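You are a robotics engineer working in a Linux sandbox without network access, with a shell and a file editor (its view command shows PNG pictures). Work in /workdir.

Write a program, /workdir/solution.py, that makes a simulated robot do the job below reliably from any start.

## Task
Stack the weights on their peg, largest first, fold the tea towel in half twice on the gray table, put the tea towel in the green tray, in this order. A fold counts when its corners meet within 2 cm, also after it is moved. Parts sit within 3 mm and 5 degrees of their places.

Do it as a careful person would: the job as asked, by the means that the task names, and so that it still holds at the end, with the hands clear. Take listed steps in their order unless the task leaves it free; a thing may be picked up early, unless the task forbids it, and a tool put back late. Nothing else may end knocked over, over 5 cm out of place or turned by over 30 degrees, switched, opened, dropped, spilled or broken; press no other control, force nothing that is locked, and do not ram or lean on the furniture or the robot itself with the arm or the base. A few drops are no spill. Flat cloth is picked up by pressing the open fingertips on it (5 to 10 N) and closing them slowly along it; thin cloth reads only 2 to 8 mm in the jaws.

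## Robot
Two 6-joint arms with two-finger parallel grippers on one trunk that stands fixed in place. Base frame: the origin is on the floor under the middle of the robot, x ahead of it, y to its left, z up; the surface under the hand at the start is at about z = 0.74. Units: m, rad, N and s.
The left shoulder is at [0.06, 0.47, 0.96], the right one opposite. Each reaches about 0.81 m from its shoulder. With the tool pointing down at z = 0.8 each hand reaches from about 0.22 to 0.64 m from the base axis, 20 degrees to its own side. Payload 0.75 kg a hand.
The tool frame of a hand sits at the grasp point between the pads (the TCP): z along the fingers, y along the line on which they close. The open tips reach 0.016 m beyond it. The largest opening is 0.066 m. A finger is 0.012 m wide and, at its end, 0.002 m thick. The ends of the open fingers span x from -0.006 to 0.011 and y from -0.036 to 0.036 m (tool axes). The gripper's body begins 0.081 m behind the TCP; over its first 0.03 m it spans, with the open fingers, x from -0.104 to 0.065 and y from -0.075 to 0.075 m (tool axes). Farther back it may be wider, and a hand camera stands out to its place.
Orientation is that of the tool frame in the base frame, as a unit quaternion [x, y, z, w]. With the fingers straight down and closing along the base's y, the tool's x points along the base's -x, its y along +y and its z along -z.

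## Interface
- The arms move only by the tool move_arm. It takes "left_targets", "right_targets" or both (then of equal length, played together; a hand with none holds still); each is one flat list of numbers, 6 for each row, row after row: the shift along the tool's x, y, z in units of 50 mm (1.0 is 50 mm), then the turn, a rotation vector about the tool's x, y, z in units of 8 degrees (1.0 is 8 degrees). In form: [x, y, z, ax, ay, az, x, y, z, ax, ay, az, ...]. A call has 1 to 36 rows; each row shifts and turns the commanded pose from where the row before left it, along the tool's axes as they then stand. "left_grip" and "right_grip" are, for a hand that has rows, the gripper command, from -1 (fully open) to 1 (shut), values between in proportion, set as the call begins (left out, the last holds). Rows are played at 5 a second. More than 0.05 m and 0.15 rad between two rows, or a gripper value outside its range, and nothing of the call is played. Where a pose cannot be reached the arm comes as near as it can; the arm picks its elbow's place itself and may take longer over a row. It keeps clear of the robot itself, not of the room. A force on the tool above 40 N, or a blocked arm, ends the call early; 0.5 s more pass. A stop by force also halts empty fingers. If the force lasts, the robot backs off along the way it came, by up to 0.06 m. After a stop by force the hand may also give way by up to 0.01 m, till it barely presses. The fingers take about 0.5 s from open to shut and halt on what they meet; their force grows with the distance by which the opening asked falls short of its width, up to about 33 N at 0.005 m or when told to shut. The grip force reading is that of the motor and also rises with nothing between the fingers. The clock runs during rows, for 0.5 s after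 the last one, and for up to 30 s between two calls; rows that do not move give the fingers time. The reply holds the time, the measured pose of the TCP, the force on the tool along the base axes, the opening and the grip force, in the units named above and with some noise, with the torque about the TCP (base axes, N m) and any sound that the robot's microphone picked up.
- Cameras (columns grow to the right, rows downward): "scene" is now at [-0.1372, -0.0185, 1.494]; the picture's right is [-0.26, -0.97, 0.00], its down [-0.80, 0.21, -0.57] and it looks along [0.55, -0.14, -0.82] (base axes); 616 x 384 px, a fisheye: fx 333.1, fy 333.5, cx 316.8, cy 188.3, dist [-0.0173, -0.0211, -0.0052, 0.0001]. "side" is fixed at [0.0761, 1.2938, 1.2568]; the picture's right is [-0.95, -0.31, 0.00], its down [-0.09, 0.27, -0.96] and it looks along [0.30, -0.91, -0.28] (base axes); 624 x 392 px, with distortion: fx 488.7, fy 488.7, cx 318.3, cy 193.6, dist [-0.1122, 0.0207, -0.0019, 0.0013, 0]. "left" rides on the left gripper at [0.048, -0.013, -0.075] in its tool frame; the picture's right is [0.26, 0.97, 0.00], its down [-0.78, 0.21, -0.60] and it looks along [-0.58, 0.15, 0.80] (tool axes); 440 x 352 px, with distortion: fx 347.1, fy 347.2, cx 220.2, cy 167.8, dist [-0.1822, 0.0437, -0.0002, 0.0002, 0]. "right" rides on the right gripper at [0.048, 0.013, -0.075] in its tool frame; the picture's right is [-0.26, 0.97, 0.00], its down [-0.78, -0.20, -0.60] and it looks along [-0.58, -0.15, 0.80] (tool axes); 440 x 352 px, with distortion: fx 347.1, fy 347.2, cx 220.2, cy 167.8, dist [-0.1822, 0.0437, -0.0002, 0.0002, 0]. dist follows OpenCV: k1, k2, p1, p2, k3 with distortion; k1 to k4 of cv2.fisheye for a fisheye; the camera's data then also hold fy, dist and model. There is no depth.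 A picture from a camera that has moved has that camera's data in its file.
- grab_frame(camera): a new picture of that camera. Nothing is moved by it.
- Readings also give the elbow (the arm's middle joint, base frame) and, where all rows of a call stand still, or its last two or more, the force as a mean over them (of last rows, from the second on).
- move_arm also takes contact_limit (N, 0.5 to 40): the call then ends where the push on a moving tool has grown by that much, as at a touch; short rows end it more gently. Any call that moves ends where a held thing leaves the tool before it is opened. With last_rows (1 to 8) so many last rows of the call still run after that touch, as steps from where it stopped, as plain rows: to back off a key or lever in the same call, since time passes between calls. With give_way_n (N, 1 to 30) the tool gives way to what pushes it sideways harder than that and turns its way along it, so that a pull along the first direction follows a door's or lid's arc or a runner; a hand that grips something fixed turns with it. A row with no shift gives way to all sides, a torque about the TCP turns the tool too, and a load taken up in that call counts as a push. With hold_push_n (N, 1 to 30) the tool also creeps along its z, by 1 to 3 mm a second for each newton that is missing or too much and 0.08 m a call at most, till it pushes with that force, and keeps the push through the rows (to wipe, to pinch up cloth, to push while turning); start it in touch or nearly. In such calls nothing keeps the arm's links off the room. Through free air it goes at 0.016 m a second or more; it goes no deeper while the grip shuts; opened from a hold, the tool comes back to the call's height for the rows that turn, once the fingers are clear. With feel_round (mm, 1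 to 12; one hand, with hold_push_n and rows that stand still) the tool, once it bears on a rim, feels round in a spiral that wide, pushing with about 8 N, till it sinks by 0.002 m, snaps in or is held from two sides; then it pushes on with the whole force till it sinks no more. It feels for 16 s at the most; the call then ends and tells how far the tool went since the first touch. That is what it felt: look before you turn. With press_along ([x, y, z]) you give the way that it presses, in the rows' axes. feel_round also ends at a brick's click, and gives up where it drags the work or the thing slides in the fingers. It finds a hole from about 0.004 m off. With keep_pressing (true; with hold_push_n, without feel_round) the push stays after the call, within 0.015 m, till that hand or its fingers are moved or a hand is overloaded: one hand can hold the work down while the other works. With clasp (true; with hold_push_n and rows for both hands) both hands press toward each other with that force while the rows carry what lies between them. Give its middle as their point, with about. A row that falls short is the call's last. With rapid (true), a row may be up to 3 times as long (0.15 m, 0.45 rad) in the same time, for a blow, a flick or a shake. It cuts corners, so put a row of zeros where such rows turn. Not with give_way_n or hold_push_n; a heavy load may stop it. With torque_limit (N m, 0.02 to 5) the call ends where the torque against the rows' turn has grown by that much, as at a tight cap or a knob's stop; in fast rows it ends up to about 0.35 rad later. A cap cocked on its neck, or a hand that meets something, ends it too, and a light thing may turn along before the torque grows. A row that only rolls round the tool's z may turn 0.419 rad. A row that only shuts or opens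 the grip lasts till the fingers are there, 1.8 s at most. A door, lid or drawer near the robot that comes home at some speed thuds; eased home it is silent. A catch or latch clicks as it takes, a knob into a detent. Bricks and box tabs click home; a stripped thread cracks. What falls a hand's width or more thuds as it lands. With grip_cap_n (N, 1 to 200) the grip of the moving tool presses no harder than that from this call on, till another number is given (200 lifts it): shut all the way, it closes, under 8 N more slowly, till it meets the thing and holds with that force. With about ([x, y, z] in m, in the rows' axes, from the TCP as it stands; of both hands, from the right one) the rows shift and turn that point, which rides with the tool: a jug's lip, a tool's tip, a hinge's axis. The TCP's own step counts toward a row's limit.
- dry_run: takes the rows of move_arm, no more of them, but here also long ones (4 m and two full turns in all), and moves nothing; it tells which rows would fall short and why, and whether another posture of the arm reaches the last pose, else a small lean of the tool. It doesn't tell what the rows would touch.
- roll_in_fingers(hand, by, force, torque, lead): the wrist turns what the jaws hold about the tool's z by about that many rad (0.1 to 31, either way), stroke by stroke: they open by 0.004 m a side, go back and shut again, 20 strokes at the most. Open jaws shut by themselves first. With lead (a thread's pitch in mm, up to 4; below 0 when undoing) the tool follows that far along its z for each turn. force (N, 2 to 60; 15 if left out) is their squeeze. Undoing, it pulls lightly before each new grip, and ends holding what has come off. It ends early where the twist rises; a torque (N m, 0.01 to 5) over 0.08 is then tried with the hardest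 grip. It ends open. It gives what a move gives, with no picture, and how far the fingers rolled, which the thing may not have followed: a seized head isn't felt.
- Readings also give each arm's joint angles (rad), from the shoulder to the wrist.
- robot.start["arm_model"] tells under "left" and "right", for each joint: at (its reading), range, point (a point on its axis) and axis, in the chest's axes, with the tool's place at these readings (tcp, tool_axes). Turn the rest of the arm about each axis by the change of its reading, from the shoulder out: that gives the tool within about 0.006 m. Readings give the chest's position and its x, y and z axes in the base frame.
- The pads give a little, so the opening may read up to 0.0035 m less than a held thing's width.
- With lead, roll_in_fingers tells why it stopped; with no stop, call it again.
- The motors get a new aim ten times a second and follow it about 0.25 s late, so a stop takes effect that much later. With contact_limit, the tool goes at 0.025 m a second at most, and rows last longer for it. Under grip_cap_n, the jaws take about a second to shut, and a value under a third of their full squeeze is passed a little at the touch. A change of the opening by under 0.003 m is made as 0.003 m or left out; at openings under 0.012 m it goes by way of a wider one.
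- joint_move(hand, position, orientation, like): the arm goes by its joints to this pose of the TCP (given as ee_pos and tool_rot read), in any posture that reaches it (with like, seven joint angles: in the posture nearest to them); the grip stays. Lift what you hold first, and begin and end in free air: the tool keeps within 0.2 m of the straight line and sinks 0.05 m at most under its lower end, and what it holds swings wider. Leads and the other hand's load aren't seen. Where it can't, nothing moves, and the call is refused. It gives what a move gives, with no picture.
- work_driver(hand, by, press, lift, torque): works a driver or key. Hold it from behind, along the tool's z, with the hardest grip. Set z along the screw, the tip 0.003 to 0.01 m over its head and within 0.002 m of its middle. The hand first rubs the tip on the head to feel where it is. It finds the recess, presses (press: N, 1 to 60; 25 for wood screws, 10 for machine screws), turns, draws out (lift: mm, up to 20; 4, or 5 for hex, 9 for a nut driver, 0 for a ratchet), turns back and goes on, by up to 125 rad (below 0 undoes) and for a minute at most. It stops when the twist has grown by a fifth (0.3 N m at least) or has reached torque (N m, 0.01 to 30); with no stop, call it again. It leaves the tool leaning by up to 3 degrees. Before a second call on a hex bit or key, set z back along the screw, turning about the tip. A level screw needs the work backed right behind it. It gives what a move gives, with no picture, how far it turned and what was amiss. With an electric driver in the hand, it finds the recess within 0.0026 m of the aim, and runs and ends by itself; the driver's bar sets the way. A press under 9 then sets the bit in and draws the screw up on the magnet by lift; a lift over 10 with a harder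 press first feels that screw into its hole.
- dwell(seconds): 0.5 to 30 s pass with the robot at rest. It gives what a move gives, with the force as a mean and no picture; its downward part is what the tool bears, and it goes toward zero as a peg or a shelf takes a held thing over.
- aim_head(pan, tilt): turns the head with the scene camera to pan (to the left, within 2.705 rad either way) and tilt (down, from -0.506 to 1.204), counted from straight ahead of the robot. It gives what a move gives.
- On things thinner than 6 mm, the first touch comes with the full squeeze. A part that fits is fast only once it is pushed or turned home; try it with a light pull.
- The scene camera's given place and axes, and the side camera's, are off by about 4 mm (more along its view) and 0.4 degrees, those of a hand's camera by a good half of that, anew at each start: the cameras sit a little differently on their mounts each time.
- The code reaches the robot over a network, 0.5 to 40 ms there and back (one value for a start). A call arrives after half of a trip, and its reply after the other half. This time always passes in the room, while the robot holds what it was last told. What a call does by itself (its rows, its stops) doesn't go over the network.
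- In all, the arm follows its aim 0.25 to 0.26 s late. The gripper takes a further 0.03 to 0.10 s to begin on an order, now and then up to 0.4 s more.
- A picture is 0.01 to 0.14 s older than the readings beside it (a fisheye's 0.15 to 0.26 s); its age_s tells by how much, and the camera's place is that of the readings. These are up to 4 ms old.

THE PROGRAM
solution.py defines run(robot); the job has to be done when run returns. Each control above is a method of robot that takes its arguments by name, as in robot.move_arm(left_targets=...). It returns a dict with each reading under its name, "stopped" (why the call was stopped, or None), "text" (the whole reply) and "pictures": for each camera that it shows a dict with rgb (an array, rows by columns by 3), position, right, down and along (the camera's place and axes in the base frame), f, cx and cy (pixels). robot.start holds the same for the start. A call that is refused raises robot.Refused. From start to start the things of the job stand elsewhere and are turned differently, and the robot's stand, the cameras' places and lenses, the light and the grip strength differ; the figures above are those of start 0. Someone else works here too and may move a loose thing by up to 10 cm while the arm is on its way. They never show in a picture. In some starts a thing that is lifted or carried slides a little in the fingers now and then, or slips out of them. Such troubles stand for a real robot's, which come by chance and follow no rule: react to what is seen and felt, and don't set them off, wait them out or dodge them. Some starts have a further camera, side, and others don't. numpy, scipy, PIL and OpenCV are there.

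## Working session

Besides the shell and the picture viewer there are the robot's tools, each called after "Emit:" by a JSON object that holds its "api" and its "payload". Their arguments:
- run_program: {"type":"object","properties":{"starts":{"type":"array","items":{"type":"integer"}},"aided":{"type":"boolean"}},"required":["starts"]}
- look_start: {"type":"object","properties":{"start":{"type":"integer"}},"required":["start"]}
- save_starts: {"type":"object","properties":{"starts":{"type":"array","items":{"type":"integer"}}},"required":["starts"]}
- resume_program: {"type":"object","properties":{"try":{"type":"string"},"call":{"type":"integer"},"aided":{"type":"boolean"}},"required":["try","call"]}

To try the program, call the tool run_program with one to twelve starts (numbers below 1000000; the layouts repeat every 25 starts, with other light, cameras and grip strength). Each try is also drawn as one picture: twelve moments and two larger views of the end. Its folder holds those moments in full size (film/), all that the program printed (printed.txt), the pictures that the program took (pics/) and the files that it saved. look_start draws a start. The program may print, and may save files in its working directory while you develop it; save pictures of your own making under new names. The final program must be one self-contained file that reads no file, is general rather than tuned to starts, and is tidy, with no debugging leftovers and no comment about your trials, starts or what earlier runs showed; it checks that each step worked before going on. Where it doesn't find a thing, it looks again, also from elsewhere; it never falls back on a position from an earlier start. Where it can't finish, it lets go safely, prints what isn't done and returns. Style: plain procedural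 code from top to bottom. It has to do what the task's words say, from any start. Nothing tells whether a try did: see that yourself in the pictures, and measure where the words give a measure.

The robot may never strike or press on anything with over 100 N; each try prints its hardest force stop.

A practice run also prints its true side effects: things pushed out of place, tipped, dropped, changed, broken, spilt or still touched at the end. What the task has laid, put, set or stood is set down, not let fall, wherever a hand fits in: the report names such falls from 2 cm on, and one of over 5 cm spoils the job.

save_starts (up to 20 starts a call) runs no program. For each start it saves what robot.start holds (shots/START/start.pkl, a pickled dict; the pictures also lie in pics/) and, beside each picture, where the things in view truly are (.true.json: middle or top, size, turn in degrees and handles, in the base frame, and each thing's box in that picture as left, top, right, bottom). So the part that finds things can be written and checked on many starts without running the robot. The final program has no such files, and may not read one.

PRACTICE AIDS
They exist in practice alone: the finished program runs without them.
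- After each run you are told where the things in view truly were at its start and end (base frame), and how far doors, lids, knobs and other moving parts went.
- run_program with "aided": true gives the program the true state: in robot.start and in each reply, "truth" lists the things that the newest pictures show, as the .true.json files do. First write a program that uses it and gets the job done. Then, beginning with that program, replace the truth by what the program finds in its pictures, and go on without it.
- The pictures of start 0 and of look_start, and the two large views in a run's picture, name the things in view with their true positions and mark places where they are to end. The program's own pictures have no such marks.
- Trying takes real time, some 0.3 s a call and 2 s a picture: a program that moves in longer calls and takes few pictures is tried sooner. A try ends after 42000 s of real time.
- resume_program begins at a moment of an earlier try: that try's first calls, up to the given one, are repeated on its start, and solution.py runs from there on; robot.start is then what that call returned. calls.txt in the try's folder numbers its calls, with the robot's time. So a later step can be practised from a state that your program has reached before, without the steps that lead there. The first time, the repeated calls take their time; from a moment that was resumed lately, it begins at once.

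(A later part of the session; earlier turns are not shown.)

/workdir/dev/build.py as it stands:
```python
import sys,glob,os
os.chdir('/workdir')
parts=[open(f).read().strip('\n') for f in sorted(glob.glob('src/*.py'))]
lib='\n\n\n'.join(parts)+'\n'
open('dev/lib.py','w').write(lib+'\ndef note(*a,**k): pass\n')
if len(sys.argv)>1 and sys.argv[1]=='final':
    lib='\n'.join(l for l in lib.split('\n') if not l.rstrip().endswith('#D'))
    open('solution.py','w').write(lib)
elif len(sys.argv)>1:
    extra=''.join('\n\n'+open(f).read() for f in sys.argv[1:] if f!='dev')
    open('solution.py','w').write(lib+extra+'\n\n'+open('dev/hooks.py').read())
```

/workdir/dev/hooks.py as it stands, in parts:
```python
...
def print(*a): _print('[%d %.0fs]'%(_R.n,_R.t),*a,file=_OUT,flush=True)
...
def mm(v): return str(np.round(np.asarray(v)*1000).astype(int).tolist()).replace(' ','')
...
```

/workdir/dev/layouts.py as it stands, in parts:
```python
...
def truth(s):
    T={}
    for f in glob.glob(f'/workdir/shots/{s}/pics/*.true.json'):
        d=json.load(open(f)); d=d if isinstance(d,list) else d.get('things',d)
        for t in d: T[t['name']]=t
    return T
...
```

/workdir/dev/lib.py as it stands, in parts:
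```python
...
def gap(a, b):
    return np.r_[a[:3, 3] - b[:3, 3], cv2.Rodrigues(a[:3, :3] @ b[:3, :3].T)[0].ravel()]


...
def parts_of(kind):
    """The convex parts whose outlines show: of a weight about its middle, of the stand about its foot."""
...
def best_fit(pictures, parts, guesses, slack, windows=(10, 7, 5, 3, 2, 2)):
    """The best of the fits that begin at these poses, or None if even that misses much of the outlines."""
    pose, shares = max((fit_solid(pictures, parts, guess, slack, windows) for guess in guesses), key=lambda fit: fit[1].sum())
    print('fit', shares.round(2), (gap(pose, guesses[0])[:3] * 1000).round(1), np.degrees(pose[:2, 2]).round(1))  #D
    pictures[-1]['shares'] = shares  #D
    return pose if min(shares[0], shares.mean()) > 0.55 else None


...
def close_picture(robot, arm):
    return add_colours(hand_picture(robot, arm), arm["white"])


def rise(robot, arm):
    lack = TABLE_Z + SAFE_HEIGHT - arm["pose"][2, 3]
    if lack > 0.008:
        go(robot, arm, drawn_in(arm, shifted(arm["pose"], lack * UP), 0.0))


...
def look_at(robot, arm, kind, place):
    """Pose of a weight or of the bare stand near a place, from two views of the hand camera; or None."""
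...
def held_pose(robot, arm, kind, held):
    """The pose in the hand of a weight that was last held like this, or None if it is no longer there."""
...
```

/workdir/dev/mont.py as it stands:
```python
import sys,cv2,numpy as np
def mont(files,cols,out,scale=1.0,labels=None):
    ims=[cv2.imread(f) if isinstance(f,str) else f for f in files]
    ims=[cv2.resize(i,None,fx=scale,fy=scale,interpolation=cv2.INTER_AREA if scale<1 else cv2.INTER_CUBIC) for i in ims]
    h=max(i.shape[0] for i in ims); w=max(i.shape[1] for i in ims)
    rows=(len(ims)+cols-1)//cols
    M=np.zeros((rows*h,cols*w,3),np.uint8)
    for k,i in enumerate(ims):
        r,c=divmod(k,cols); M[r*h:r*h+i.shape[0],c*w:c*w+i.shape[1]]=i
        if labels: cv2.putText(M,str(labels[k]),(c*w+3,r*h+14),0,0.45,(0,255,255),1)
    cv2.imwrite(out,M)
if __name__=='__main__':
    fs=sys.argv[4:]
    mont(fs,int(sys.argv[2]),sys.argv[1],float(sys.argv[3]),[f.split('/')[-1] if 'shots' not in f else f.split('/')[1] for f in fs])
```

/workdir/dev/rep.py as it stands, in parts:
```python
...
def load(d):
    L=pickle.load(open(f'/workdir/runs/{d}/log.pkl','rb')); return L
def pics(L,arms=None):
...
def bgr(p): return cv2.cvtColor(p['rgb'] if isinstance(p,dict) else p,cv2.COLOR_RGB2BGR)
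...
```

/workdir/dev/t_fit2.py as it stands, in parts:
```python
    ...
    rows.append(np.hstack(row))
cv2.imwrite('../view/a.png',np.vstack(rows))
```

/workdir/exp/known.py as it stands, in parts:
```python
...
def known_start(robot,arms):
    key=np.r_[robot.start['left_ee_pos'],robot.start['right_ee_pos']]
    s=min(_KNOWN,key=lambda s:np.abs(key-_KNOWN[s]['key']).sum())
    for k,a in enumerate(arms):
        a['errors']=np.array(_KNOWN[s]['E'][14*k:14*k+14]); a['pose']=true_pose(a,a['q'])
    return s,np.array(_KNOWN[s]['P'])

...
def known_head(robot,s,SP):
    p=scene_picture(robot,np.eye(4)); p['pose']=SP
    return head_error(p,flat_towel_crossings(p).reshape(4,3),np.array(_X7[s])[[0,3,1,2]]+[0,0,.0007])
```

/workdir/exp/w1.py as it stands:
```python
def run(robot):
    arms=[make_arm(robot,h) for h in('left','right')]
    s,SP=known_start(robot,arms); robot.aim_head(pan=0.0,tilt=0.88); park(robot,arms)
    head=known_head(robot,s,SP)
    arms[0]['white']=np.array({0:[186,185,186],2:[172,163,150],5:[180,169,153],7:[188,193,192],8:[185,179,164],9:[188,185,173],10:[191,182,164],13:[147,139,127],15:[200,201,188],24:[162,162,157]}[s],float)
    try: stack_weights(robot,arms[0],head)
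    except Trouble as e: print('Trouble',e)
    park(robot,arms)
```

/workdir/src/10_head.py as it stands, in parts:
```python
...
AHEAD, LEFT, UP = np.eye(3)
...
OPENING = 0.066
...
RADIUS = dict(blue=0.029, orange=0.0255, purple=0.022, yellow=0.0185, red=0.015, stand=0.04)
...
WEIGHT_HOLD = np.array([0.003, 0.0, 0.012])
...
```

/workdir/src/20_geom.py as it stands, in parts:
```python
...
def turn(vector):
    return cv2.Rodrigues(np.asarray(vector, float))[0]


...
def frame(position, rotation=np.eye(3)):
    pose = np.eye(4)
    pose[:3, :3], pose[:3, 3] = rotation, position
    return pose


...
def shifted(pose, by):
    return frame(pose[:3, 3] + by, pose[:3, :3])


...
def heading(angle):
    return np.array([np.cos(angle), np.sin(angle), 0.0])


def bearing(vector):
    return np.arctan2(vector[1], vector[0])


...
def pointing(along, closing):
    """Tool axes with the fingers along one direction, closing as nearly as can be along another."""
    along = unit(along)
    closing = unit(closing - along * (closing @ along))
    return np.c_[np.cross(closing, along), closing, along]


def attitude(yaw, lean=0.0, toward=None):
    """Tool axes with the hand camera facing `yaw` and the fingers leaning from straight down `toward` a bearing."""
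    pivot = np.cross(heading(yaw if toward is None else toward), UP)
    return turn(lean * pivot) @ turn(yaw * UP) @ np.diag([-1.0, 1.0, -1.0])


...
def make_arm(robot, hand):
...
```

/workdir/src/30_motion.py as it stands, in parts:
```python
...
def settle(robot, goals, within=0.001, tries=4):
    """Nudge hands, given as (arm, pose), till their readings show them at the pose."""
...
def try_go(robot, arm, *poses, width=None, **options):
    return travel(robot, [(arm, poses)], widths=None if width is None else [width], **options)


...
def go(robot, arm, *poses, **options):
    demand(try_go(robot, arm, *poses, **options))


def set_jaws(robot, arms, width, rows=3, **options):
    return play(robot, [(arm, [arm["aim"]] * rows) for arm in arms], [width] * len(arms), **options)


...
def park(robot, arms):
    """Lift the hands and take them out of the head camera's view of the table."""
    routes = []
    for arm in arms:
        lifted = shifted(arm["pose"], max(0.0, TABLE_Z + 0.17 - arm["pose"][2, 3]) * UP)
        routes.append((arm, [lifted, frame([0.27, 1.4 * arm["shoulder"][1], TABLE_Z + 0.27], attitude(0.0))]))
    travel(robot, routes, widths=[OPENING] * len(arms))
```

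```bash
cd /workdir; grep -v -E 'crossing|box' runs/026_start8/out.txt | head -75 | cut -c1-150; tail -1 runs/026_start8/out.txt
```

```text
[9 15s] fit [0.93 0.92 0.93] [ 0.9 -0.1 -2.3] [ 0.5 -8.1]
[9 15s] ## seen stand w66.0 F [-8,1,-1] err [4.3,-0.6,0.2] tilt 8/8
[13 21s] fit [0.96] [1.2 0.7 0.2] [ 0.4 -8.1]
[13 21s] ## peg stand w66.0 F [-4,1,0] err [5.5,0.1,0.5] tilt 8/8
[13 21s] place [-0.006  0.04   0.002] [0. 0. 0.]
[17 26s] ## grip stand w9.0 F [0,-1,3] err [5.5,0.1,-0.5] tilt 8/7
[20 30s] ## hover stand w9.0 F [7,-2,-3] err [5.1,-1.4,-0.3] tilt 0/0
[22 31s] ## set stand w9.0 F [-1,1,9] err [5.1,-1.5,0.5] tilt 0/1
[28 40s] fit [0.95 0.94 0.9 ] [-0.3  3.9  2. ] [0.6 0.2]
[28 40s] ## seen stand w66.0 F [-6,1,-1] err [4.4,-1.2,-0.2] tilt 1/0
[32 46s] fit [0.96] [-0.   0.6  0.7] [ 0.4 -0. ]
[32 46s] ## peg stand w66.0 F [-3,1,0] err [4.3,-0.8,0.6] tilt 0/0
[32 46s] place [ 0.    -0.002 -0.001] [-0.007  0.041  0.003]
[36 52s] fit [0.78 0.97 0.83] [-1.2 -1.4  0.1] [-14.2   0.2]
[36 52s] ## seen blue w66.0 F [-3,0,0] err [3.8,-0.4,-0.9] tilt 14/16
[36 52s] grasp blue 68 0.39 0.15
[38 60s] fit [0.97 0.99 0.85] [1.  1.9 1.7] [-15.8  -0.3]
[38 60s] ## ready blue w66.0 F [1,0,2] err [4.8,1.5,0.8] tilt 16/16
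[43 66s] ## at blue w66.0 F [-2,1,3] inhand [3.0,0.0,12.0] [-17.4   1.6] err [4.1,1.4,-0.3] tilt 14/16
[46 68s] fit [0.81 0.91 1.  ] [-0.8  0.6 -0.4] [-15.6  -1.6]
[46 68s] ## held blue w55.2 F [2,0,-6] inhand [2.5,0.3,11.2] [-16.2   3. ] err [4.2,1.7,0.4] tilt 16/17
[47 71s]    [call 47 stopped: stopped in row 5 (left hand): the held thing left the tool; the commanded pose is now the measured one]
[53 80s] fit [0.94 0.95 0.91] [ 3.1 -0.7 -0.6] [0.6 0.1]
[53 80s] ## seen stand w66.0 F [-5,2,0] err [3.6,-1.4,-0.1] tilt 1/0
[57 87s] fit [0.99] [0.7 0.9 0.1] [ 0.5 -0.1]
[57 87s] ## peg stand w66.0 F [2,-1,-1] err [4.3,-0.6,0.0] tilt 1/0
[57 87s] place [ 0.    -0.002 -0.   ] [-0.007  0.041  0.003]
[62 94s] fit [0.79 0.99 0.86] [1.2 0.8 0.7] [-15.    0.4]
[62 94s] ## seen blue w66.0 F [-3,0,0] err [4.0,-0.7,-0.2] tilt 15/18
[62 94s] grasp blue 68 0.39 0.15
[64 102s] fit [0.97 0.99 0.94] [1.4 1.4 1.5] [-17.1  -0.3]
[64 102s] ## ready blue w66.0 F [0,0,1] err [5.3,0.7,1.3] tilt 17/18
[69 108s] ## at blue w66.0 F [-1,2,1] inhand [3.0,-0.0,12.0] [-17.7   2.1] err [6.0,-0.0,1.2] tilt 16/18
[72 111s] fit [0.76 0.96 1.  ] [  1.    2.9 -12.8] [-12.6  -0.2]
[72 111s] ## held blue w54.6 F [4,-2,1] inhand [3.2,0.1,24.8] [-15.6  -0.8] err [4.3,1.0,1.2] tilt 13/13
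[73 113s]    [call 73 stopped: stopped in row 5 (left hand): the held thing left the tool; the commanded pose is now the measured one]
[79 123s] fit [0.94 0.96 0.91] [ 1.3 -0.9  0. ] [0.6 0.1]
[79 123s] ## seen stand w65.7 F [-4,1,0] err [3.7,-1.4,0.1] tilt 1/0
[83 129s] fit [1.] [ 0.6  0.8 -0.3] [ 0.7 -0.1]
[83 129s] ## peg stand w65.7 F [1,0,1] err [4.4,-0.7,-0.2] tilt 1/0
[87 135s] fit [0.71 0.99 0.45] [-0.3  0.3  1.2] [-0.7  0.5]
[87 135s] ## seen blue w65.7 F [-1,0,0] err [2.7,-0.3,0.0] tilt 1/0
[87 135s] grasp blue 9 0.16 0.15
[89 140s] fit [0.93 0.98 1.  ] [1.  0.3 1.4] [-0.6  0.9]
[89 140s] ## ready blue w65.7 F [0,0,1] err [3.6,-0.1,1.4] tilt 1/0
[94 146s] ## at blue w65.7 F [-1,0,3] inhand [3.0,0.0,12.0] [-8.2  0.2] err [3.3,-0.9,1.0] tilt 1/0
[97 149s] fit [0.94 0.92 1.  ] [ 0.3 -0.3 -0.6] [-0.3  2. ]
[97 149s] ## held blue w56.7 F [0,-1,-5] inhand [3.2,0.2,12.0] [-7.2  0.6] err [4.8,-0.8,-0.1] tilt 2/0
[100 155s] fit [0.95 0.96 1.  ] [-0.2 -0.1 -0. ] [ 0.9 -0.4]
[106 160s] ## over blue w56.7 F [8,-2,-3] inhand [3.3,0.1,12.0] [-7.6  0.5] est [0.9,-0.1,105.4] err [5.1,0.1,-1.9] tilt 0/2 true [1,-1,107] 0
[108 162s] ## in blue w56.7 F [-1,0,-1] est [-1.0,0.4,86.8] err [5.0,-0.3,-1.4] tilt 1/2 true [-1,0,88] 0
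[110 165s] ## seat blue w56.7 F [0,-1,1] est [-0.3,0.9,19.3] err [5.8,-0.7,-0.9] tilt 1/2 true [-1,1,20] 0
[117 173s] fit [0.71 0.9  0.66] [-2.5 -1.1  1.3] [-0.5  0.6]
[117 173s] ## seen blue w66.0 F [-6,1,-1] err [3.6,-0.8,1.1] tilt 1/0
[121 179s] fit [0.89] [ 2.7 -0.4 -1. ] [-0.1  0. ]
[121 179s] ## peg stand w66.0 F [4,-1,-2] err [4.9,-0.1,0.0] tilt 0/0
[125 185s] fit [0.69 0.97 0.62] [-1.   0.4 -0.6] [ -0.6 -10.5]
[125 185s] ## seen orange w66.0 F [-4,1,0] err [3.0,1.4,0.4] tilt 11/11
[125 185s] grasp orange 14 0.05 0.15
[127 188s] fit [0.91 0.98 0.94] [1.2 0.7 0.8] [ -0.8 -10.6]
[127 188s] ## ready orange w66.0 F [1,-1,2] err [4.2,2.1,1.1] tilt 11/11
[131 193s] ## at orange w66.0 F [1,0,3] inhand [3.0,0.0,12.0] [-8.6 -0.2] err [4.3,2.3,0.8] tilt 11/11
[134 196s] fit [0.97 0.93 1.  ] [ 0.7 -0.6 -0.8] [-0.3 -9.9]
[134 196s] ## held orange w50.1 F [0,0,-6] inhand [1.7,0.1,11.6] [-7.8  0.3] err [4.8,1.4,0.3] tilt 10/11
[137 201s] fit [0.94 0.81 1.  ] [ 0.  -0.1 -0. ] [-0.1 -0. ]
[143 206s] ## over orange w50.1 F [2,-1,-4] inhand [1.7,0.1,11.6] [-7.8  0.2] est [0.5,0.1,104.8] err [5.4,0.0,-1.2] tilt 1/1 true [0,0,106] 0
[145 208s] ## in orange w50.1 F [2,1,0] est [0.4,-0.3,87.9] err [5.3,-0.4,-1.1] tilt 0/1 true [0,0,89] 0
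[147 211s] ## seat orange w50.1 F [0,0,-1] est [-0.0,0.3,34.4] err [4.9,0.2,-0.6] tilt 0/1 true [0,0,35] 0
[154 219s] fit [0.76 0.81 0.54] [-1.7 -0.3 -0.8] [-0.7  0.4]
[154 219s] ## seen orange w66.0 F [-6,1,0] err [4.2,-0.5,-0.7] tilt 1/0
[158 225s] fit [0.9] [2.1 0.6 1.5] [-0.6 -0. ]
[158 225s] ## peg stand w66.0 F [1,0,1] err [4.9,0.1,0.8] tilt 1/0
[162 231s] fit [0.65 1.   0.69] [ 1.2  1.3 -0.9] [-15.5   1.6]
[162 231s] ## seen purple w66.0 F [-3,1,0] err [4.2,2.3,0.1] tilt 16/16
[162 231s] grasp purple 37 0.38 0.15
[273 371s] real 892 s, cpu 36 s
```

```bash
cd /workdir; cat > dev/wsum.py <<'EOF'
import sys,glob,re
from rep import *
def f(v,d=1): return str(np.round(np.asarray(v)*1000,d).tolist() if d else np.round(np.asarray(v)*1000).astype(int).tolist()).replace(' ','')
for d in sorted(glob.glob(f'/workdir/runs/{sys.argv[1]}_start*')):
    if len(sys.argv)>2 and d.split('start')[1] not in sys.argv[2].split(','): continue
    L=pickle.load(open(d+'/log.pkl','rb')); print('==',d.split('/')[-1]); s0=None; line='';c=0
    for n,kw,r in L[1:]:
        if n!='note':
            c+=1
            if r.get('stopped'): line+=f' STOP@{c}({r["stopped"][26:60]})'
            if any('heard' in k or 'sound' in k for k in r): line+=f' SOUND@{c}'
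            continue
        if kw!='w': continue
        w=r['what']; h=np.linalg.inv(r['hand'])@r['pose']
        if w=='peg':
            s0=r['pose'] if s0 is None else s0
            if line: print(line)
            line=f'{c} peg{f((r["pose"]-s0)[:3,3],0)}t{np.degrees(np.arccos(r["pose"][2,2])):.0f}'
        elif w=='held': line+=f' {r["kind"][:3]}{f(h[:3,3]-WEIGHT_HOLD,0)}p{-np.degrees(h[0,2]):.0f}'; h0=h
        elif w=='over': line+=(f' SLID{f(gap(h,h0),0)}' if np.abs(gap(h,h0)[:3]).max()>.001 else '')
        if w in('in','seat'): line+=f' {w}{f((np.linalg.inv(r["stand"])@r["pose"])[:3,3],0)}'
        if w=='set': line+=' moved'
    print(line)
EOF
cd dev; python3 wsum.py 026; cd ..; grep -h fit runs/026*/out.txt | awk '{gsub(/[\[\]]/," "); print $4}' | sort -n | head -8 | xargs
```

```text
== 026_start0
13 peg[0,0,0]t0 moved
32 peg[-24,1,0]t0 blu[-1,0,0]p8 in[0,0,87] seat[0,-1,19]
63 peg[-22,1,1]t1 ora[0,0,2]p9 in[0,0,88] seat[0,0,33]
98 peg[-21,0,1]t1 pur[-3,0,1]p14 in[1,-1,89] seat[0,0,47]
135 peg[-22,0,1]t1 yel[1,0,1]p10 SLID[0,0,1,5,-13,-1] in[0,0,87] seat[0,-1,62]
170 peg[-23,0,0]t0 red[0,0,1]p9 SLID[-1,0,1,-11,-16,2] in[1,0,88] seat[1,0,76]
201 peg[-22,1,0]t1
== 026_start13
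13 peg[0,0,0]t1 blu[0,1,0]p9 in[0,0,88] seat[0,1,21]
53 peg[0,0,0]t1 ora[-2,1,1]p8 in[0,0,87] seat[0,0,34]
84 peg[0,0,0]t1 pur[-1,1,2]p23 SLID[0,1,4,56,25,-25] in[2,-1,89] seat[1,-1,49]
118 peg[0,1,0]t1 yel[-2,0,2]p8 in[0,0,87] seat[0,0,61]
154 peg[-3,1,0]t0 red[-3,1,1]p24 in[3,-2,89] seat[2,-2,78]
194 peg[-4,1,0]t1
== 026_start2
13 peg[0,0,0]t11 moved
33 peg[-31,3,2]t0 STOP@44(d): the held thing left the tool; )
54 peg[-31,4,2]t0 blu[-2,1,3]p14 in[0,1,88] seat[0,0,20]
90 peg[-30,4,1]t1 ora[1,0,1]p10 in[-1,0,86] seat[0,-1,34]
131 peg[-30,4,2]t1 pur[0,0,2]p10 in[1,0,88] seat[-1,0,46]
169 peg[-31,4,1]t0 yel[-1,1,2]p9 in[2,0,87] seat[2,0,61]
205 peg[-30,4,2]t1 red[-1,0,1]p10 in[0,0,89] seat[0,0,77]
245 peg[-30,4,2]t1
== 026_start8
13 peg[0,0,0]t8 moved
32 peg[-8,42,3]t0 blu[-1,0,-1]p16 STOP@47(d): the held thing left the tool; )
57 peg[-8,42,2]t1 blu[0,0,13]p16 STOP@73(d): the held thing left the tool; )
83 peg[-8,42,2]t1 blu[0,0,0]p7 in[-1,0,87] seat[0,1,19]
121 peg[-8,42,2]t0 ora[-1,0,0]p8 in[0,0,88] seat[0,0,34]
158 peg[-8,42,3]t1 pur[-2,1,1]p16 in[1,-1,90] seat[0,0,48]
195 peg[-9,42,3]t0 yel[-1,0,1]p10 in[1,0,89] seat[1,0,63]
235 peg[-9,41,2]t1 red[0,0,1]p10 SLID[-1,0,1,-11,-6,2] in[1,0,90] seat[1,0,77]
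272 peg[-10,41,3]t1
== 026_start9
13 peg[0,0,0]t1 blu[-1,0,0]p9 in[0,0,87] seat[-1,-1,19]
49 peg[-1,0,0]t1 ora[0,0,1]p9 in[0,-1,89] seat[0,-1,35]
84 peg[0,0,0]t0 pur[0,0,2]p9 in[0,-1,86] seat[0,-1,48]
119 peg[1,-1,0]t0 yel[-1,0,5]p16 SLID[0,1,5,25,36,-8] in[1,-1,86] seat[1,-2,61]
155 peg[-1,0,0]t1 red[0,0,2]p11 in[1,0,87] seat[1,0,75]
190 peg[-1,0,0]t1
0.63 0.65 0.69 0.7 0.71 0.71 0.72 0.72
```

```bash
cd /workdir; grep -E '^\[(3[6-9]|4[0-6]) ' runs/026_start2/out.txt | grep -v fit | cut -c1-140; grep -E 'yellow' runs/026_start9/out.txt | cut -c1-150;  grep -E 'purple' runs/026_start13/out.txt | cut -c1-150; cd dev; cat > pv.py <<'EOF'
# pv.py run:call,call run:call ... [cols] -> view/a.png
from rep import *
ims=[];cols=4
for a in sys.argv[1:]:
    if ':' not in a: cols=int(a); continue
    r,cs=a.split(':'); arms,P=pics(load(r))
    for c in cs.split(','):
        p=min(P,key=lambda p:abs(p['call']-int(c))); im=bgr(p); im=np.clip(im*(190/np.percentile(im,92)),0,255).astype(np.uint8)
        im=cv2.resize(im,(440,int(im.shape[0]*440/im.shape[1]))); im=cv2.copyMakeBorder(im,0,352-im.shape[0],0,0,0)
        cv2.putText(im,f'{r} {p["call"]}',(3,345),0,.5,(0,255,255)); ims.append(im)
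ims+=[ims[0]*0]*(-len(ims)%cols)
cv2.imwrite('../view/a.png',np.vstack([np.hstack(ims[i:i+cols]) for i in range(0,len(ims),cols)]))
EOF
python3 pv.py 026_start8:38,46,72,97,108,110 026_start9:131,134
```

```text
[37 53s] ## seen blue w65.9 F [-3,0,0] err [-1.2,1.1,-1.9] tilt 12/12
[37 53s] grasp blue 34 0.25 0.15
[39 61s] ## ready blue w65.9 F [0,-1,1] err [-0.9,0.1,-2.1] tilt 12/12
[42 65s] ## at blue w65.9 F [-3,1,3] inhand [3.0,-0.0,12.0] [-6.8  2.3] err [-0.2,0.2,-0.8] tilt 12/12
[44 68s]    [call 44 stopped: stopped in row 5 (left hand): the held thing left the tool; the commanded pose is now the measured one]
[123 158s] ## seen yellow w65.6 F [-4,1,0] err [-3.1,1.0,-3.6] tilt 18/20
[123 158s] grasp yellow 52 0.15 0.15
[125 161s] ## ready yellow w65.6 F [1,-1,1] err [-5.3,0.4,-2.2] tilt 19/20
[129 166s] ## at yellow w52.4 F [-6,1,0] inhand [3.0,-0.0,12.0] [-18.2   0.8] err [-5.2,0.7,-0.4] tilt 20/20
[132 169s] ## held yellow w34.8 F [0,1,-4] inhand [2.3,0.1,16.7] [-16.4  -0.7] err [-3.5,0.1,-4.3] tilt 18/20
[140 179s] ## over yellow w34.8 F [3,-1,-3] inhand [2.3,0.7,22.1] [-18.4   0.8] est [0.0,-0.3,103.8] err [-0.9,-2.2,-3.7] tilt 1/3 true [-2,0,107] 0
[142 180s] ## in yellow w34.8 F [0,0,2] est [1.1,-0.6,86.4] err [-0.7,-2.6,-4.0] tilt 1/3 true [-1,0,90] 0
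[144 182s] ## seat yellow w34.8 F [1,2,2] est [0.7,-2.1,60.7] err [-0.9,-3.2,-4.7] tilt 1/3 true [-1,-1,65] 0
[151 191s] ## seen yellow w65.6 F [-3,0,0] err [-2.2,-0.6,-1.6] tilt 3/0
[88 114s] ## seen purple w66.0 F [-2,1,0] err [2.2,-1.0,1.6] tilt 3/0
[88 114s] grasp purple 97 0.65 0.15
[90 120s] ## ready purple w66.0 F [1,-1,0] err [1.7,1.0,2.0] tilt 1/0
[92 123s] ## at purple w60.1 F [-1,0,2] inhand [3.0,0.0,12.0] [-23.6  -3. ] err [1.3,1.7,2.4] tilt 1/0
[95 126s] ## held purple w42.1 F [-1,0,-4] inhand [2.1,0.9,13.8] [-22.6  -1.4] err [1.9,2.2,0.2] tilt 3/1
[103 138s] ## over purple w41.3 F [0,1,0] inhand [2.1,1.8,17.5] [-23.8   2.1] est [0.2,0.0,104.1] err [4.1,-2.1,0.4] tilt 1/3 true [-3,2,107] 0
[105 140s] ## in purple w41.3 F [3,-2,1] est [2.2,-1.5,89.5] err [4.3,-2.7,-0.2] tilt 1/3 true [-1,1,93] 0
[107 142s] ## seat purple w41.3 F [3,-1,2] est [1.5,-1.1,48.8] err [5.1,-2.6,0.1] tilt 1/3 true [-1,1,52] 0
[114 152s] ## seen purple w66.0 F [-3,2,0] err [1.0,-0.5,3.0] tilt 2/0
```

View /workdir/view/a.png

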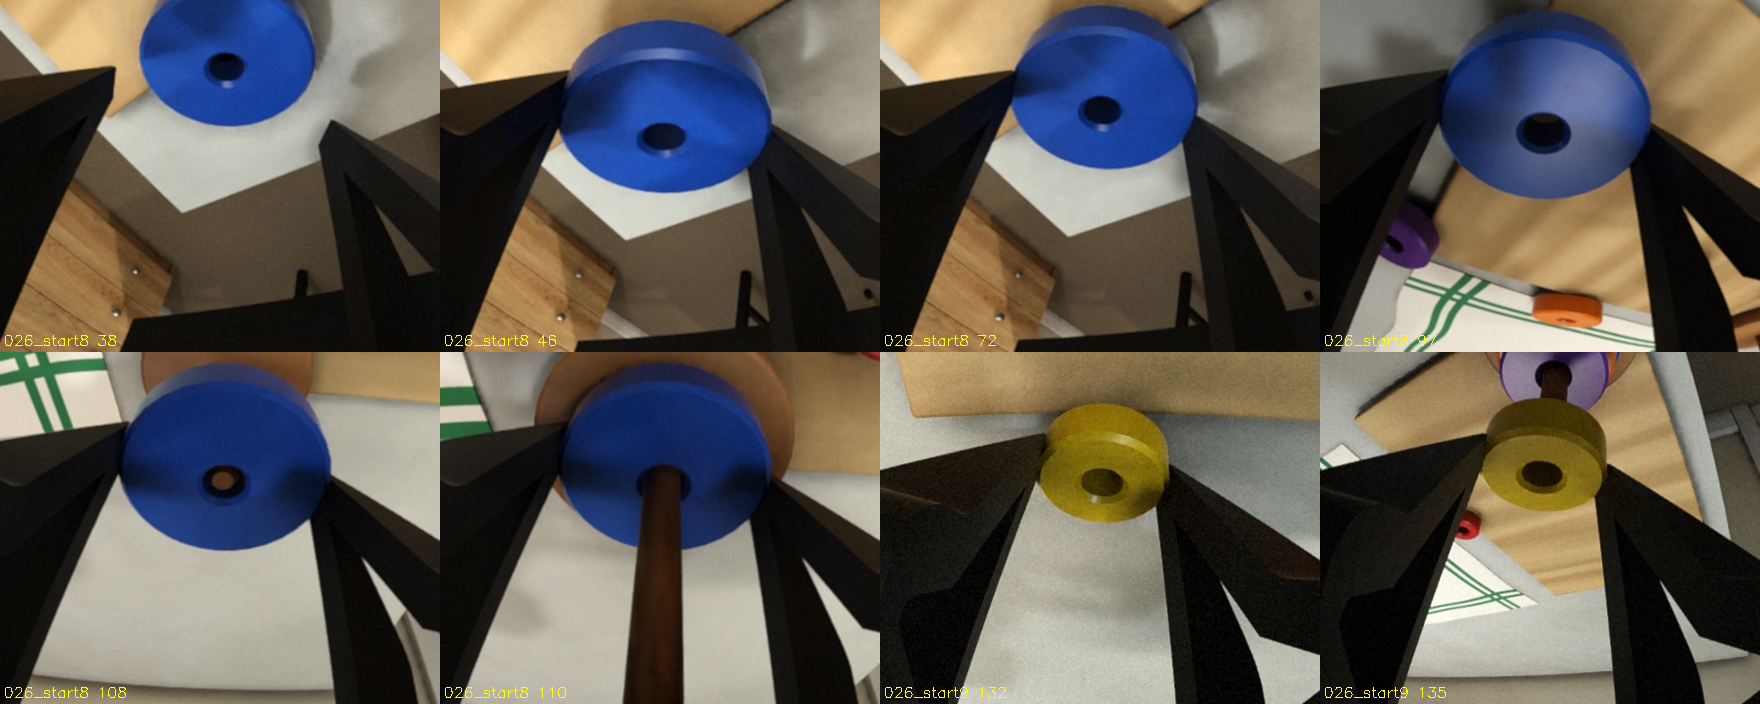

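```bash
cd /workdir/dev; cat > /tmp/t.py <<'EOF'
import sys; sys.path.insert(0,'/workdir/dev')
from rep import *
for d in sorted(glob.glob(f'/workdir/runs/{sys.argv[1]}_start*')):
    L=pickle.load(open(d+'/log.pkl','rb')); on=False; print(d[-8:])
    for n,kw,r in L[1:]:
        if n=='note' and kw=='w':
            h=np.linalg.inv(r['hand'])@r['pose']
            if r['what']=='at': on=True; k=r['kind']; line=f'  {k[:3]} lean {np.degrees(np.arccos(-r["hand"][2,2])):.0f} roll {np.degrees(r["hand"][2,1]):.0f} p{-np.degrees(h[0,2]):.0f} '; W=[];F=[]
            if r['what'] in('held','over'): line+=' x%.1f z%.1f'%((h[0,3]-.003)*1e3,(h[2,3]-.012)*1e3)
            if on and r['what'] in('seat','seen'): on=False; print(line,'w-flat',np.round(np.array(W)[[0,min(1,len(W)-1),-1]]*1e3-RADIUS[k]*1902,1),'F',np.round(np.array(F)[[0,-1]]))
        elif on and 'left_width' in r and .01<r['left_width']<2*RADIUS[k]+.003: W.append(r['left_width']);F.append(r['left_grasp_force'])
EOF
python3 /tmp/t.py 026
```

```text
6_start0
  blu lean 9 roll -0 p9  x-0.9 z0.4 x-1.2 z1.1 w-flat [2.1 2.1 2.1] F [33. 32.]
  ora lean 12 roll -1 p11  x0.2 z1.9 x0.1 z2.2 w-flat [1.5 1.5 1.1] F [34. 33.]
  pur lean 4 roll 4 p16  x-2.6 z1.4 x-2.7 z1.7 w-flat [1.5 1.5 1.5] F [33. 33.]
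  yel lean 12 roll 0 p10  x1.2 z1.3 x0.8 z2.3 w-flat [1.1 1.1 1.1] F [33. 34.]
  red lean 12 roll -1 p9  x0.4 z1.3 x-0.3 z2.5 w-flat [0.4 0.4 0.4] F [33. 33.]
_start13
  blu lean 10 roll 2 p9  x0.1 z0.1 x-0.4 z0.9 w-flat [2.  2.  1.5] F [33. 31.]
  ora lean 11 roll 10 p10  x-1.8 z1.1 x-1.7 z0.9 w-flat [1.9 1.9 1.9] F [33. 33.]
  pur lean 26 roll -3 p24  x-0.9 z1.8 x-0.9 z5.5 w-flat [ 0.3  0.3 -0.5] F [32. 30.]
  yel lean 11 roll -3 p9  x-2.0 z2.1 x-2.1 z2.6 w-flat [-0.4 -0.4 -0.4] F [33. 33.]
  red lean 13 roll -13 p25  x-2.6 z1.1 x-2.8 z1.3 w-flat [-0.4 -0.4 -0.7] F [33. 33.]
6_start2
  blu lean 7 roll -6 p7  w-flat [-0.2 -0.2 -0.2] F [31. 31.]
  blu lean 12 roll 10 p16  x-1.6 z3.2 x-1.6 z3.4 w-flat [2.1 2.1 2.1] F [30. 31.]
  ora lean 11 roll -0 p11  x0.7 z1.2 x0.6 z1.5 w-flat [2.1 2.1 2.1] F [31. 31.]
  pur lean 12 roll -1 p11  x-0.2 z1.6 x-0.3 z1.9 w-flat [0.8 0.8 0.8] F [31. 31.]
  yel lean 11 roll 0 p10  x-0.7 z2.3 x-0.8 z3.0 w-flat [ 0.6  0.6 -0.6] F [31. 28.]
  red lean 12 roll -0 p10  x-1.1 z1.2 x-1.4 z2.0 w-flat [-0. -0. -0.] F [31. 31.]
6_start8
  blu lean 14 roll -10 p17  x-0.5 z-0.8 w-flat [0. 0. 0.] F [33. 33.]
  blu lean 15 roll -11 p18  x0.2 z12.8 w-flat [ 0.3 -0.6 -0.6] F [33. 33.]
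  blu lean 9 roll 0 p8  x0.2 z-0.0 x0.3 z0.0 w-flat [1.5 1.5 1.5] F [33. 33.]
  ora lean 7 roll 7 p9  x-1.3 z-0.4 x-1.3 z-0.4 w-flat [1.6 1.6 1.6] F [33. 32.]
  pur lean 7 roll 7 p17  x-1.7 z1.3 x-1.6 z1.7 w-flat [1.7 1.7 1.7] F [33. 33.]
  yel lean 12 roll -0 p10  x-0.7 z0.7 x-0.9 z1.4 w-flat [0.5 0.5 0.2] F [33. 33.]
  red lean 13 roll -0 p10  x-0.1 z1.0 x-0.8 z2.5 w-flat [0.3 0.3 0.3] F [33. 33.]
6_start9
  blu lean 11 roll 0 p11  x-0.9 z0.4 x-1.1 z0.6 w-flat [-0.4 -0.4 -0.4] F [25. 25.]
  ora lean 5 roll -2 p9  x-0.2 z0.9 x-0.6 z1.5 w-flat [1.9 1.9 1.9] F [25. 25.]
  pur lean 12 roll 2 p10  x-0.2 z1.8 x-0.7 z2.5 w-flat [1.8 1.8 1.8] F [25. 25.]
  yel lean 5 roll -5 p18  x-0.7 z4.7 x-0.7 z10.1 w-flat [-0.4 -0.4 -0.4] F [24. 25.]
  red lean 14 roll 0 p11  x0.3 z2.1 x0.2 z2.1 w-flat [ 0.1  0.1 -0.1] F [25. 25.]
```

```bash
cd /workdir
cat > exp/w2.py <<'EOF'
def run(robot):
    arms=[make_arm(robot,h) for h in('left','right')]; arm=arms[0]
    s,SP=known_start(robot,arms); robot.aim_head(pan=0.0,tilt=0.88); park(robot,arms)
    head=known_head(robot,s,SP)
    arm['white']=np.array({0:[186,185,186],2:[172,163,150],5:[180,169,153],7:[188,193,192],8:[185,179,164],9:[188,185,173],10:[191,182,164],13:[147,139,127],15:[200,201,188],24:[162,162,157]}[s],float)
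    for kind in {0:['blue','orange'],7:['blue','purple'],10:['blue'],15:['blue','orange'],2:['purple','yellow']}[s]:
        nm=kind+' pattern weight'
        w=look_at(robot,arm,kind,np.array(robot.truth[nm]['centre'])); w[:3,:3]=np.eye(3)
        op=min(OPENING,2*RADIUS[kind]+.016); facing=bearing(w[:3,3]-arm['shoulder'])
        for pitch,roll in((.32,0.0),(.15,.05),(.32,.05)):
          for cap in(30,15,8):
            ty=np.radians(robot.truth[nm]['yaw']); yaw=facing+(ty-facing+.314)%.628-.314
            axes=turn(roll*heading(yaw))@attitude(yaw,pitch); g=frame(w[:3,3]-axes@WEIGHT_HOLD,axes)
            go(robot,arm,shifted(g,.02*UP),width=op,speed=.12); settle(robot,[(arm,shifted(g,.018*UP))])
            try_go(robot,arm,g,speed=.04,free=False); settle(robot,[(arm,g)],within=.0015,tries=2)
            set_jaws(robot,[arm],0.0,rows=1,grip_cap_n=cap); w0=arm['width']
            h0=np.linalg.inv(g)@w; h0=frame(h0[:3,3]*[1,0,1],pointing(h0[:3,2]*[1,0,1],LEFT))
            h0=held_pose(robot,arm,kind,h0)
            st=try_go(robot,arm,shifted(g,.016*UP),speed=.06,rest=2); F=robot.last['left_grasp_force']
            st=st or try_go(robot,arm,shifted(g,.02*UP+.01*AHEAD),shifted(g,.016*UP),speed=.1,rest=8)
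            h1=None if h0 is None else held_pose(robot,arm,kind,h0)
            print('T',kind[:3],pitch,roll,cap,'F%.0f'%F,'w%.1f'%(w0*1e3-RADIUS[kind]*1902),'FELL' if st else '',None if h1 is None else mm(gap(h1,h0)[[0,2,4]]))
            try_go(robot,arm,shifted(g,(0 if h1 is None else h1[2,3]-h0[2,3])*UP) if not st else arm['pose'],speed=.05,free=False); set_jaws(robot,[arm],op,rows=1)
            go(robot,arm,shifted(g,.025*UP-.012*heading(yaw)),speed=.1,rest=2)
            w2=best_fit([close_picture(robot,arm)],parts_of(kind),[w],[.003,.003,.002,.06,.06],(14,10,7,5,3,3))
            if w2 is not None: w[:2,3]=w2[:2,3]
    rise(robot,arm)
EOF
python3 dev/build.py exp/known.py exp/w2.py
```

```text
(no output)
```

Emit:
{"api": "run_program", "payload": {"starts": [0,7,15,2], "aided": true}}

```text
start 0: the program ran to its end; ended at 300 s after 248 calls; force stops 0; side effects: none; picture: runs/027_start0/film.png
truly, at the start (base frame, m): peg stand middle [0.592, 0.283, 0.795], turned -162.0 degrees; blue pattern weight middle [0.38, 0.424, 0.756], turned 70.0 degrees; orange pattern weight middle [0.428, 0.293, 0.756], turned 91.0 degrees; purple pattern weight middle [0.285, 0.287, 0.754], turned -162.0 degrees; yellow pattern weight middle [0.531, 0.411, 0.756], turned -64.0 degrees; red pattern weight middle [0.619, 0.416, 0.747], turned -62.0 degrees; tea towel middle [0.482, -0.017, 0.741], its own corners [[0.321, 0.213, 0.741], [0.322, -0.23, 0.741], [0.637, -0.24, 0.742], [0.637, 0.203, 0.741]], 100% lying open; gray table top [0.632, -0.18, 0.74], turned 90.0 degrees; linen tray top [0.487, -0.432, 0.744], turned -101.0 degrees; weights board middle [0.442, 0.338, 0.744], turned 91.0 degrees
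truly, at the end (base frame, m): peg stand middle [0.609, 0.271, 0.794], turned -156.0 degrees; blue pattern weight middle [0.376, 0.425, 0.751], turned 55.0 degrees; orange pattern weight middle [0.423, 0.273, 0.756], turned 95.0 degrees; purple pattern weight middle [0.268, 0.272, 0.761], turned -179.0 degrees; yellow pattern weight middle [0.525, 0.396, 0.756], turned -59.0 degrees; red pattern weight middle [0.619, 0.416, 0.747], turned -62.0 degrees; tea towel middle [0.482, -0.017, 0.741], its own corners [[0.321, 0.196, 0.744], [0.322, -0.23, 0.741], [0.637, -0.24, 0.742], [0.636, 0.203, 0.741]], 100% lying open; gray table top [0.632, -0.18, 0.74], turned 90.0 degrees; linen tray top [0.487, -0.432, 0.744], turned -101.0 degrees; weights board middle [0.442, 0.308, 0.744], turned 97.0 degrees; green tray middle [0.487, -0.432, 0.755], turned -101.0 degrees

start 7: the program ran to its end; ended at 327 s after 270 calls; force stops 0; side effects: none; picture: runs/027_start7/film.png
truly, at the start (base frame, m): peg stand middle [0.614, 0.397, 0.793], turned 98.0 degrees; blue pattern weight middle [0.425, 0.473, 0.756], turned -80.0 degrees; orange pattern weight middle [0.384, 0.398, 0.756], turned 10.0 degrees; purple pattern weight middle [0.352, 0.486, 0.756], turned -63.0 degrees; yellow pattern weight middle [0.485, 0.329, 0.752], turned 12.0 degrees; red pattern weight middle [0.546, 0.526, 0.756], turned 92.0 degrees; tea towel middle [0.471, 0.097, 0.741], its own corners [[0.309, 0.327, 0.741], [0.311, -0.116, 0.741], [0.627, -0.126, 0.742], [0.625, 0.318, 0.741]], 100% lying open; gray table top [0.632, -0.08, 0.74], turned 90.0 degrees; linen tray top [0.494, -0.308, 0.744], turned -109.0 degrees; weights board middle [0.446, 0.438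, 0.744], turned 92.0 degrees
truly, at the end (base frame, m): peg stand middle [0.614, 0.397, 0.793], turned 99.0 degrees; blue pattern weight middle [0.433, 0.471, 0.756], turned -83.0 degrees; orange pattern weight middle [0.384, 0.398, 0.756], turned 10.0 degrees; purple pattern weight middle [0.354, 0.478, 0.756], turned -67.0 degrees; yellow pattern weight middle [0.486, 0.329, 0.752], turned 12.0 degrees; red pattern weight middle [0.546, 0.526, 0.756], turned 92.0 degrees; tea towel middle [0.471, 0.097, 0.741], its own corners [[0.309, 0.327, 0.741], [0.311, -0.116, 0.741], [0.627, -0.126, 0.742], [0.625, 0.318, 0.741]], 100% lying open; gray table top [0.632, -0.08, 0.74], turned 90.0 degrees; linen tray top [0.494, -0.308, 0.744], turned -109.0 degrees; weights board middle [0.447, 0.437, 0.744], turned 93.0 degrees

start 15: the program ran to its end; ended at 323 s after 261 calls; force stops 3, the hardest at 63 N; side effects: none; picture: runs/027_start15/film.png
truly, at the start (base frame, m): peg stand middle [0.54, 0.232, 0.793], turned 91.0 degrees; blue pattern weight middle [0.32, 0.391, 0.756], turned 89.0 degrees; orange pattern weight middle [0.369, 0.316, 0.756], turned 165.0 degrees; purple pattern weight middle [0.29, 0.321, 0.756], turned 108.0 degrees; yellow pattern weight middle [0.407, 0.428, 0.756], turned -141.0 degrees; red pattern weight middle [0.301, 0.257, 0.756], turned 171.0 degrees; tea towel middle [0.421, -0.003, 0.741], its own corners [[0.259, 0.227, 0.741], [0.261, -0.217, 0.741], [0.577, -0.226, 0.742], [0.575, 0.217, 0.741]], 100% lying open; gray table top [0.582, -0.18, 0.74], turned 90.0 degrees; linen tray top [0.437, -0.404, 0.744], turned -102.0 degrees; weights board middle [0.419, 0.344, 0.744], turned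 89.0 degrees
truly, at the end (base frame, m): peg stand middle [0.54, 0.232, 0.793], turned 91.0 degrees; blue pattern weight middle [0.325, 0.396, 0.756], turned 96.0 degrees; orange pattern weight middle [0.376, 0.309, 0.756], turned 165.0 degrees; purple pattern weight middle [0.29, 0.321, 0.756], turned 108.0 degrees; yellow pattern weight middle [0.407, 0.428, 0.756], turned -141.0 degrees; red pattern weight middle [0.301, 0.257, 0.756], turned 171.0 degrees; tea towel middle [0.421, -0.003, 0.741], its own corners [[0.259, 0.227, 0.741], [0.261, -0.217, 0.741], [0.577, -0.226, 0.742], [0.575, 0.217, 0.741]], 100% lying open; gray table top [0.582, -0.18, 0.74], turned 90.0 degrees; linen tray top [0.437, -0.404, 0.744], turned -102.0 degrees; weights board middle [0.419, 0.344, 0.744], turned 89.0 degrees; green tray middle [0.437, -0.404, 0.755], turned -102.0 degrees

start 2: the program ran to its end; ended at 315 s after 262 calls; force stops 0; side effects: none; picture: runs/027_start2/film.png
truly, at the start (base frame, m): peg stand middle [0.672, 0.369, 0.793], turned 82.0 degrees; blue pattern weight middle [0.34, 0.391, 0.753], turned 134.0 degrees; orange pattern weight middle [0.497, 0.255, 0.756], turned -150.0 degrees; purple pattern weight middle [0.423, 0.314, 0.756], turned -87.0 degrees; yellow pattern weight middle [0.49, 0.383, 0.756], turned 88.0 degrees; red pattern weight middle [0.546, 0.4, 0.756], turned 56.0 degrees; tea towel middle [0.557, -0.019, 0.741], its own corners [[0.396, 0.211, 0.741], [0.397, -0.232, 0.741], [0.712, -0.242, 0.742], [0.712, 0.201, 0.741]], 100% lying open; gray table top [0.682, -0.18, 0.74], turned 90.0 degrees; linen tray top [0.644, -0.425, 0.744], turned -99.0 degrees; weights board middle [0.503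, 0.338, 0.744], turned 88.0 degrees
truly, at the end (base frame, m): peg stand middle [0.671, 0.369, 0.792], turned 83.0 degrees; blue pattern weight middle [0.338, 0.387, 0.753], turned 127.0 degrees; orange pattern weight middle [0.498, 0.251, 0.756], turned -149.0 degrees; purple pattern weight middle [0.418, 0.309, 0.756], turned -86.0 degrees; yellow pattern weight middle [0.485, 0.377, 0.756], turned 89.0 degrees; red pattern weight middle [0.544, 0.397, 0.756], turned 57.0 degrees; tea towel middle [0.557, -0.019, 0.741], its own corners [[0.396, 0.211, 0.741], [0.397, -0.232, 0.741], [0.712, -0.242, 0.742], [0.712, 0.201, 0.741]], 100% lying open; gray table top [0.682, -0.18, 0.74], turned 90.0 degrees; linen tray top [0.644, -0.425, 0.744], turned -99.0 degrees; weights board middle [0.502, 0.333, 0.744], turned 89.0 degrees
```

```bash
cd /workdir; for d in runs/027*; do echo $d; grep -E '\] T |Trace|Error' $d/out.txt | cut -d' ' -f4- | paste - - - ; done
```

```text
runs/027_start0
blu 0.32 0.0 30 F33 w-0.4  [-1,1,-10]	blu 0.32 0.0 15 F13 w-0.1  [-1,1,-14]	blu 0.32 0.0 8 F10 w-0.1  [-4,-6,5]
blu 0.15 0.05 30 F33 w1.0  [0,1,-10]	blu 0.15 0.05 15 F13 w1.4  [0,1,-14]	blu 0.15 0.05 8 F0 w1.4 FELL None
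blu 0.32 0.05 30 F33 w1.0  [0,1,-12]	blu 0.32 0.05 15 F16 w1.4  [0,2,-8]	blu 0.32 0.05 8 F0 w1.4 FELL None
ora 0.32 0.0 30 F33 w-0.4  [0,0,-3]	ora 0.32 0.0 15 F13 w-0.0  [0,0,-11]	ora 0.32 0.0 8 F9 w-0.0  [0,0,-7]
ora 0.15 0.05 30 F33 w-0.0  [0,1,-9]	ora 0.15 0.05 15 F12 w0.3  [0,0,-6]	ora 0.15 0.05 8 F10 w0.3  [0,0,-7]
ora 0.32 0.05 30 F33 w-0.0  [0,0,-4]	ora 0.32 0.05 15 F13 w0.3  [0,0,-5]	ora 0.32 0.05 8 F9 w0.3  [0,0,-4]
runs/027_start15
blu 0.32 0.0 30 F22 w-0.3  [0,1,-16]	blu 0.32 0.0 15 F13 w-0.1  [-1,1,-26]	blu 0.32 0.0 8 F6 w-0.1  [0,2,32]
blu 0.15 0.05 30 F17 w-55.2  None	blu 0.15 0.05 15 F14 w0.2  [0,0,-11]	blu 0.15 0.05 8 F6 w0.2  [2,2,197]
blu 0.32 0.05 30 F22 w-0.1  [2,-1,-38]	blu 0.32 0.05 15 F14 w-0.1  [2,-1,-38]	blu 0.32 0.05 8 F7 w0.2  [2,-1,-38]
ora 0.32 0.0 30 F22 w-0.4  [0,0,-6]	ora 0.32 0.0 15 F13 w-0.1  [0,0,-7]	ora 0.32 0.0 8 F7 w0.1  [0,0,-7]
ora 0.15 0.05 30 F22 w-0.1  [0,0,-5]	ora 0.15 0.05 15 F13 w0.1  [0,0,-5]	ora 0.15 0.05 8 F7 w0.4  [0,0,-13]
ora 0.32 0.05 30 F22 w0.1  [0,0,-10]	ora 0.32 0.05 15 F15 w0.1  [-1,1,-13]	ora 0.32 0.05 8 F7 w0.4  [0,0,-10]
runs/027_start2
pur 0.32 0.0 30 F31 w-0.5  [0,0,-6]	pur 0.32 0.0 15 F15 w-0.2  [0,0,-2]	pur 0.32 0.0 8 F8 w-0.2  [0,0,-4]
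pur 0.15 0.05 30 F31 w-0.2  [0,0,-3]	pur 0.15 0.05 15 F15 w0.1  [0,0,-11]	pur 0.15 0.05 8 F8 w0.4  [0,0,-4]
pur 0.32 0.05 30 F31 w-0.2  [-1,2,-21]	pur 0.32 0.05 15 F15 w0.1  [0,1,-14]	pur 0.32 0.05 8 F8 w0.4  [-1,1,-16]
yel 0.32 0.0 30 F31 w-0.6  [0,0,-8]	yel 0.32 0.0 15 F15 w-0.3  [0,0,-11]	yel 0.32 0.0 8 F6 w-0.3  [0,0,-11]
yel 0.15 0.05 30 F31 w-0.6  [0,0,-12]	yel 0.15 0.05 15 F15 w0.0  [0,0,-12]	yel 0.15 0.05 8 F8 w0.0  [0,0,-16]
yel 0.32 0.05 30 F30 w-0.3  [0,0,-16]	yel 0.32 0.05 15 F15 w0.0  [0,0,-16]	yel 0.32 0.05 8 F9 w0.3  [0,1,-18]
runs/027_start7
blu 0.32 0.0 30 F33 w-0.6  [0,0,1]	blu 0.32 0.0 15 F14 w-0.3  [0,0,-5]	blu 0.32 0.0 8 F10 w-0.3  [0,0,-8]
blu 0.15 0.05 30 F33 w-0.3  [0,0,-6]	blu 0.15 0.05 15 F13 w0.0  [0,0,-8]	blu 0.15 0.05 8 F9 w0.3  [0,0,-5]
blu 0.32 0.05 30 F33 w-0.3  [0,0,-2]	blu 0.32 0.05 15 F12 w0.0  [0,0,-13]	blu 0.32 0.05 8 F9 w0.3  [0,0,-12]
pur 0.32 0.0 30 F33 w-0.3  [0,0,-2]	pur 0.32 0.0 15 F12 w-0.0  [0,0,-5]	pur 0.32 0.0 8 F9 w-0.0  [0,0,-15]
pur 0.15 0.05 30 F33 w-0.3  [0,0,-5]	pur 0.15 0.05 15 F13 w-0.0  [0,0,-8]	pur 0.15 0.05 8 F9 w0.4  [0,0,-12]
pur 0.32 0.05 30 F33 w-0.3  [0,0,-11]	pur 0.32 0.05 15 F13 w-0.0  [0,0,-11]	pur 0.32 0.05 8 F8 w-0.0  [0,0,-11]
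```

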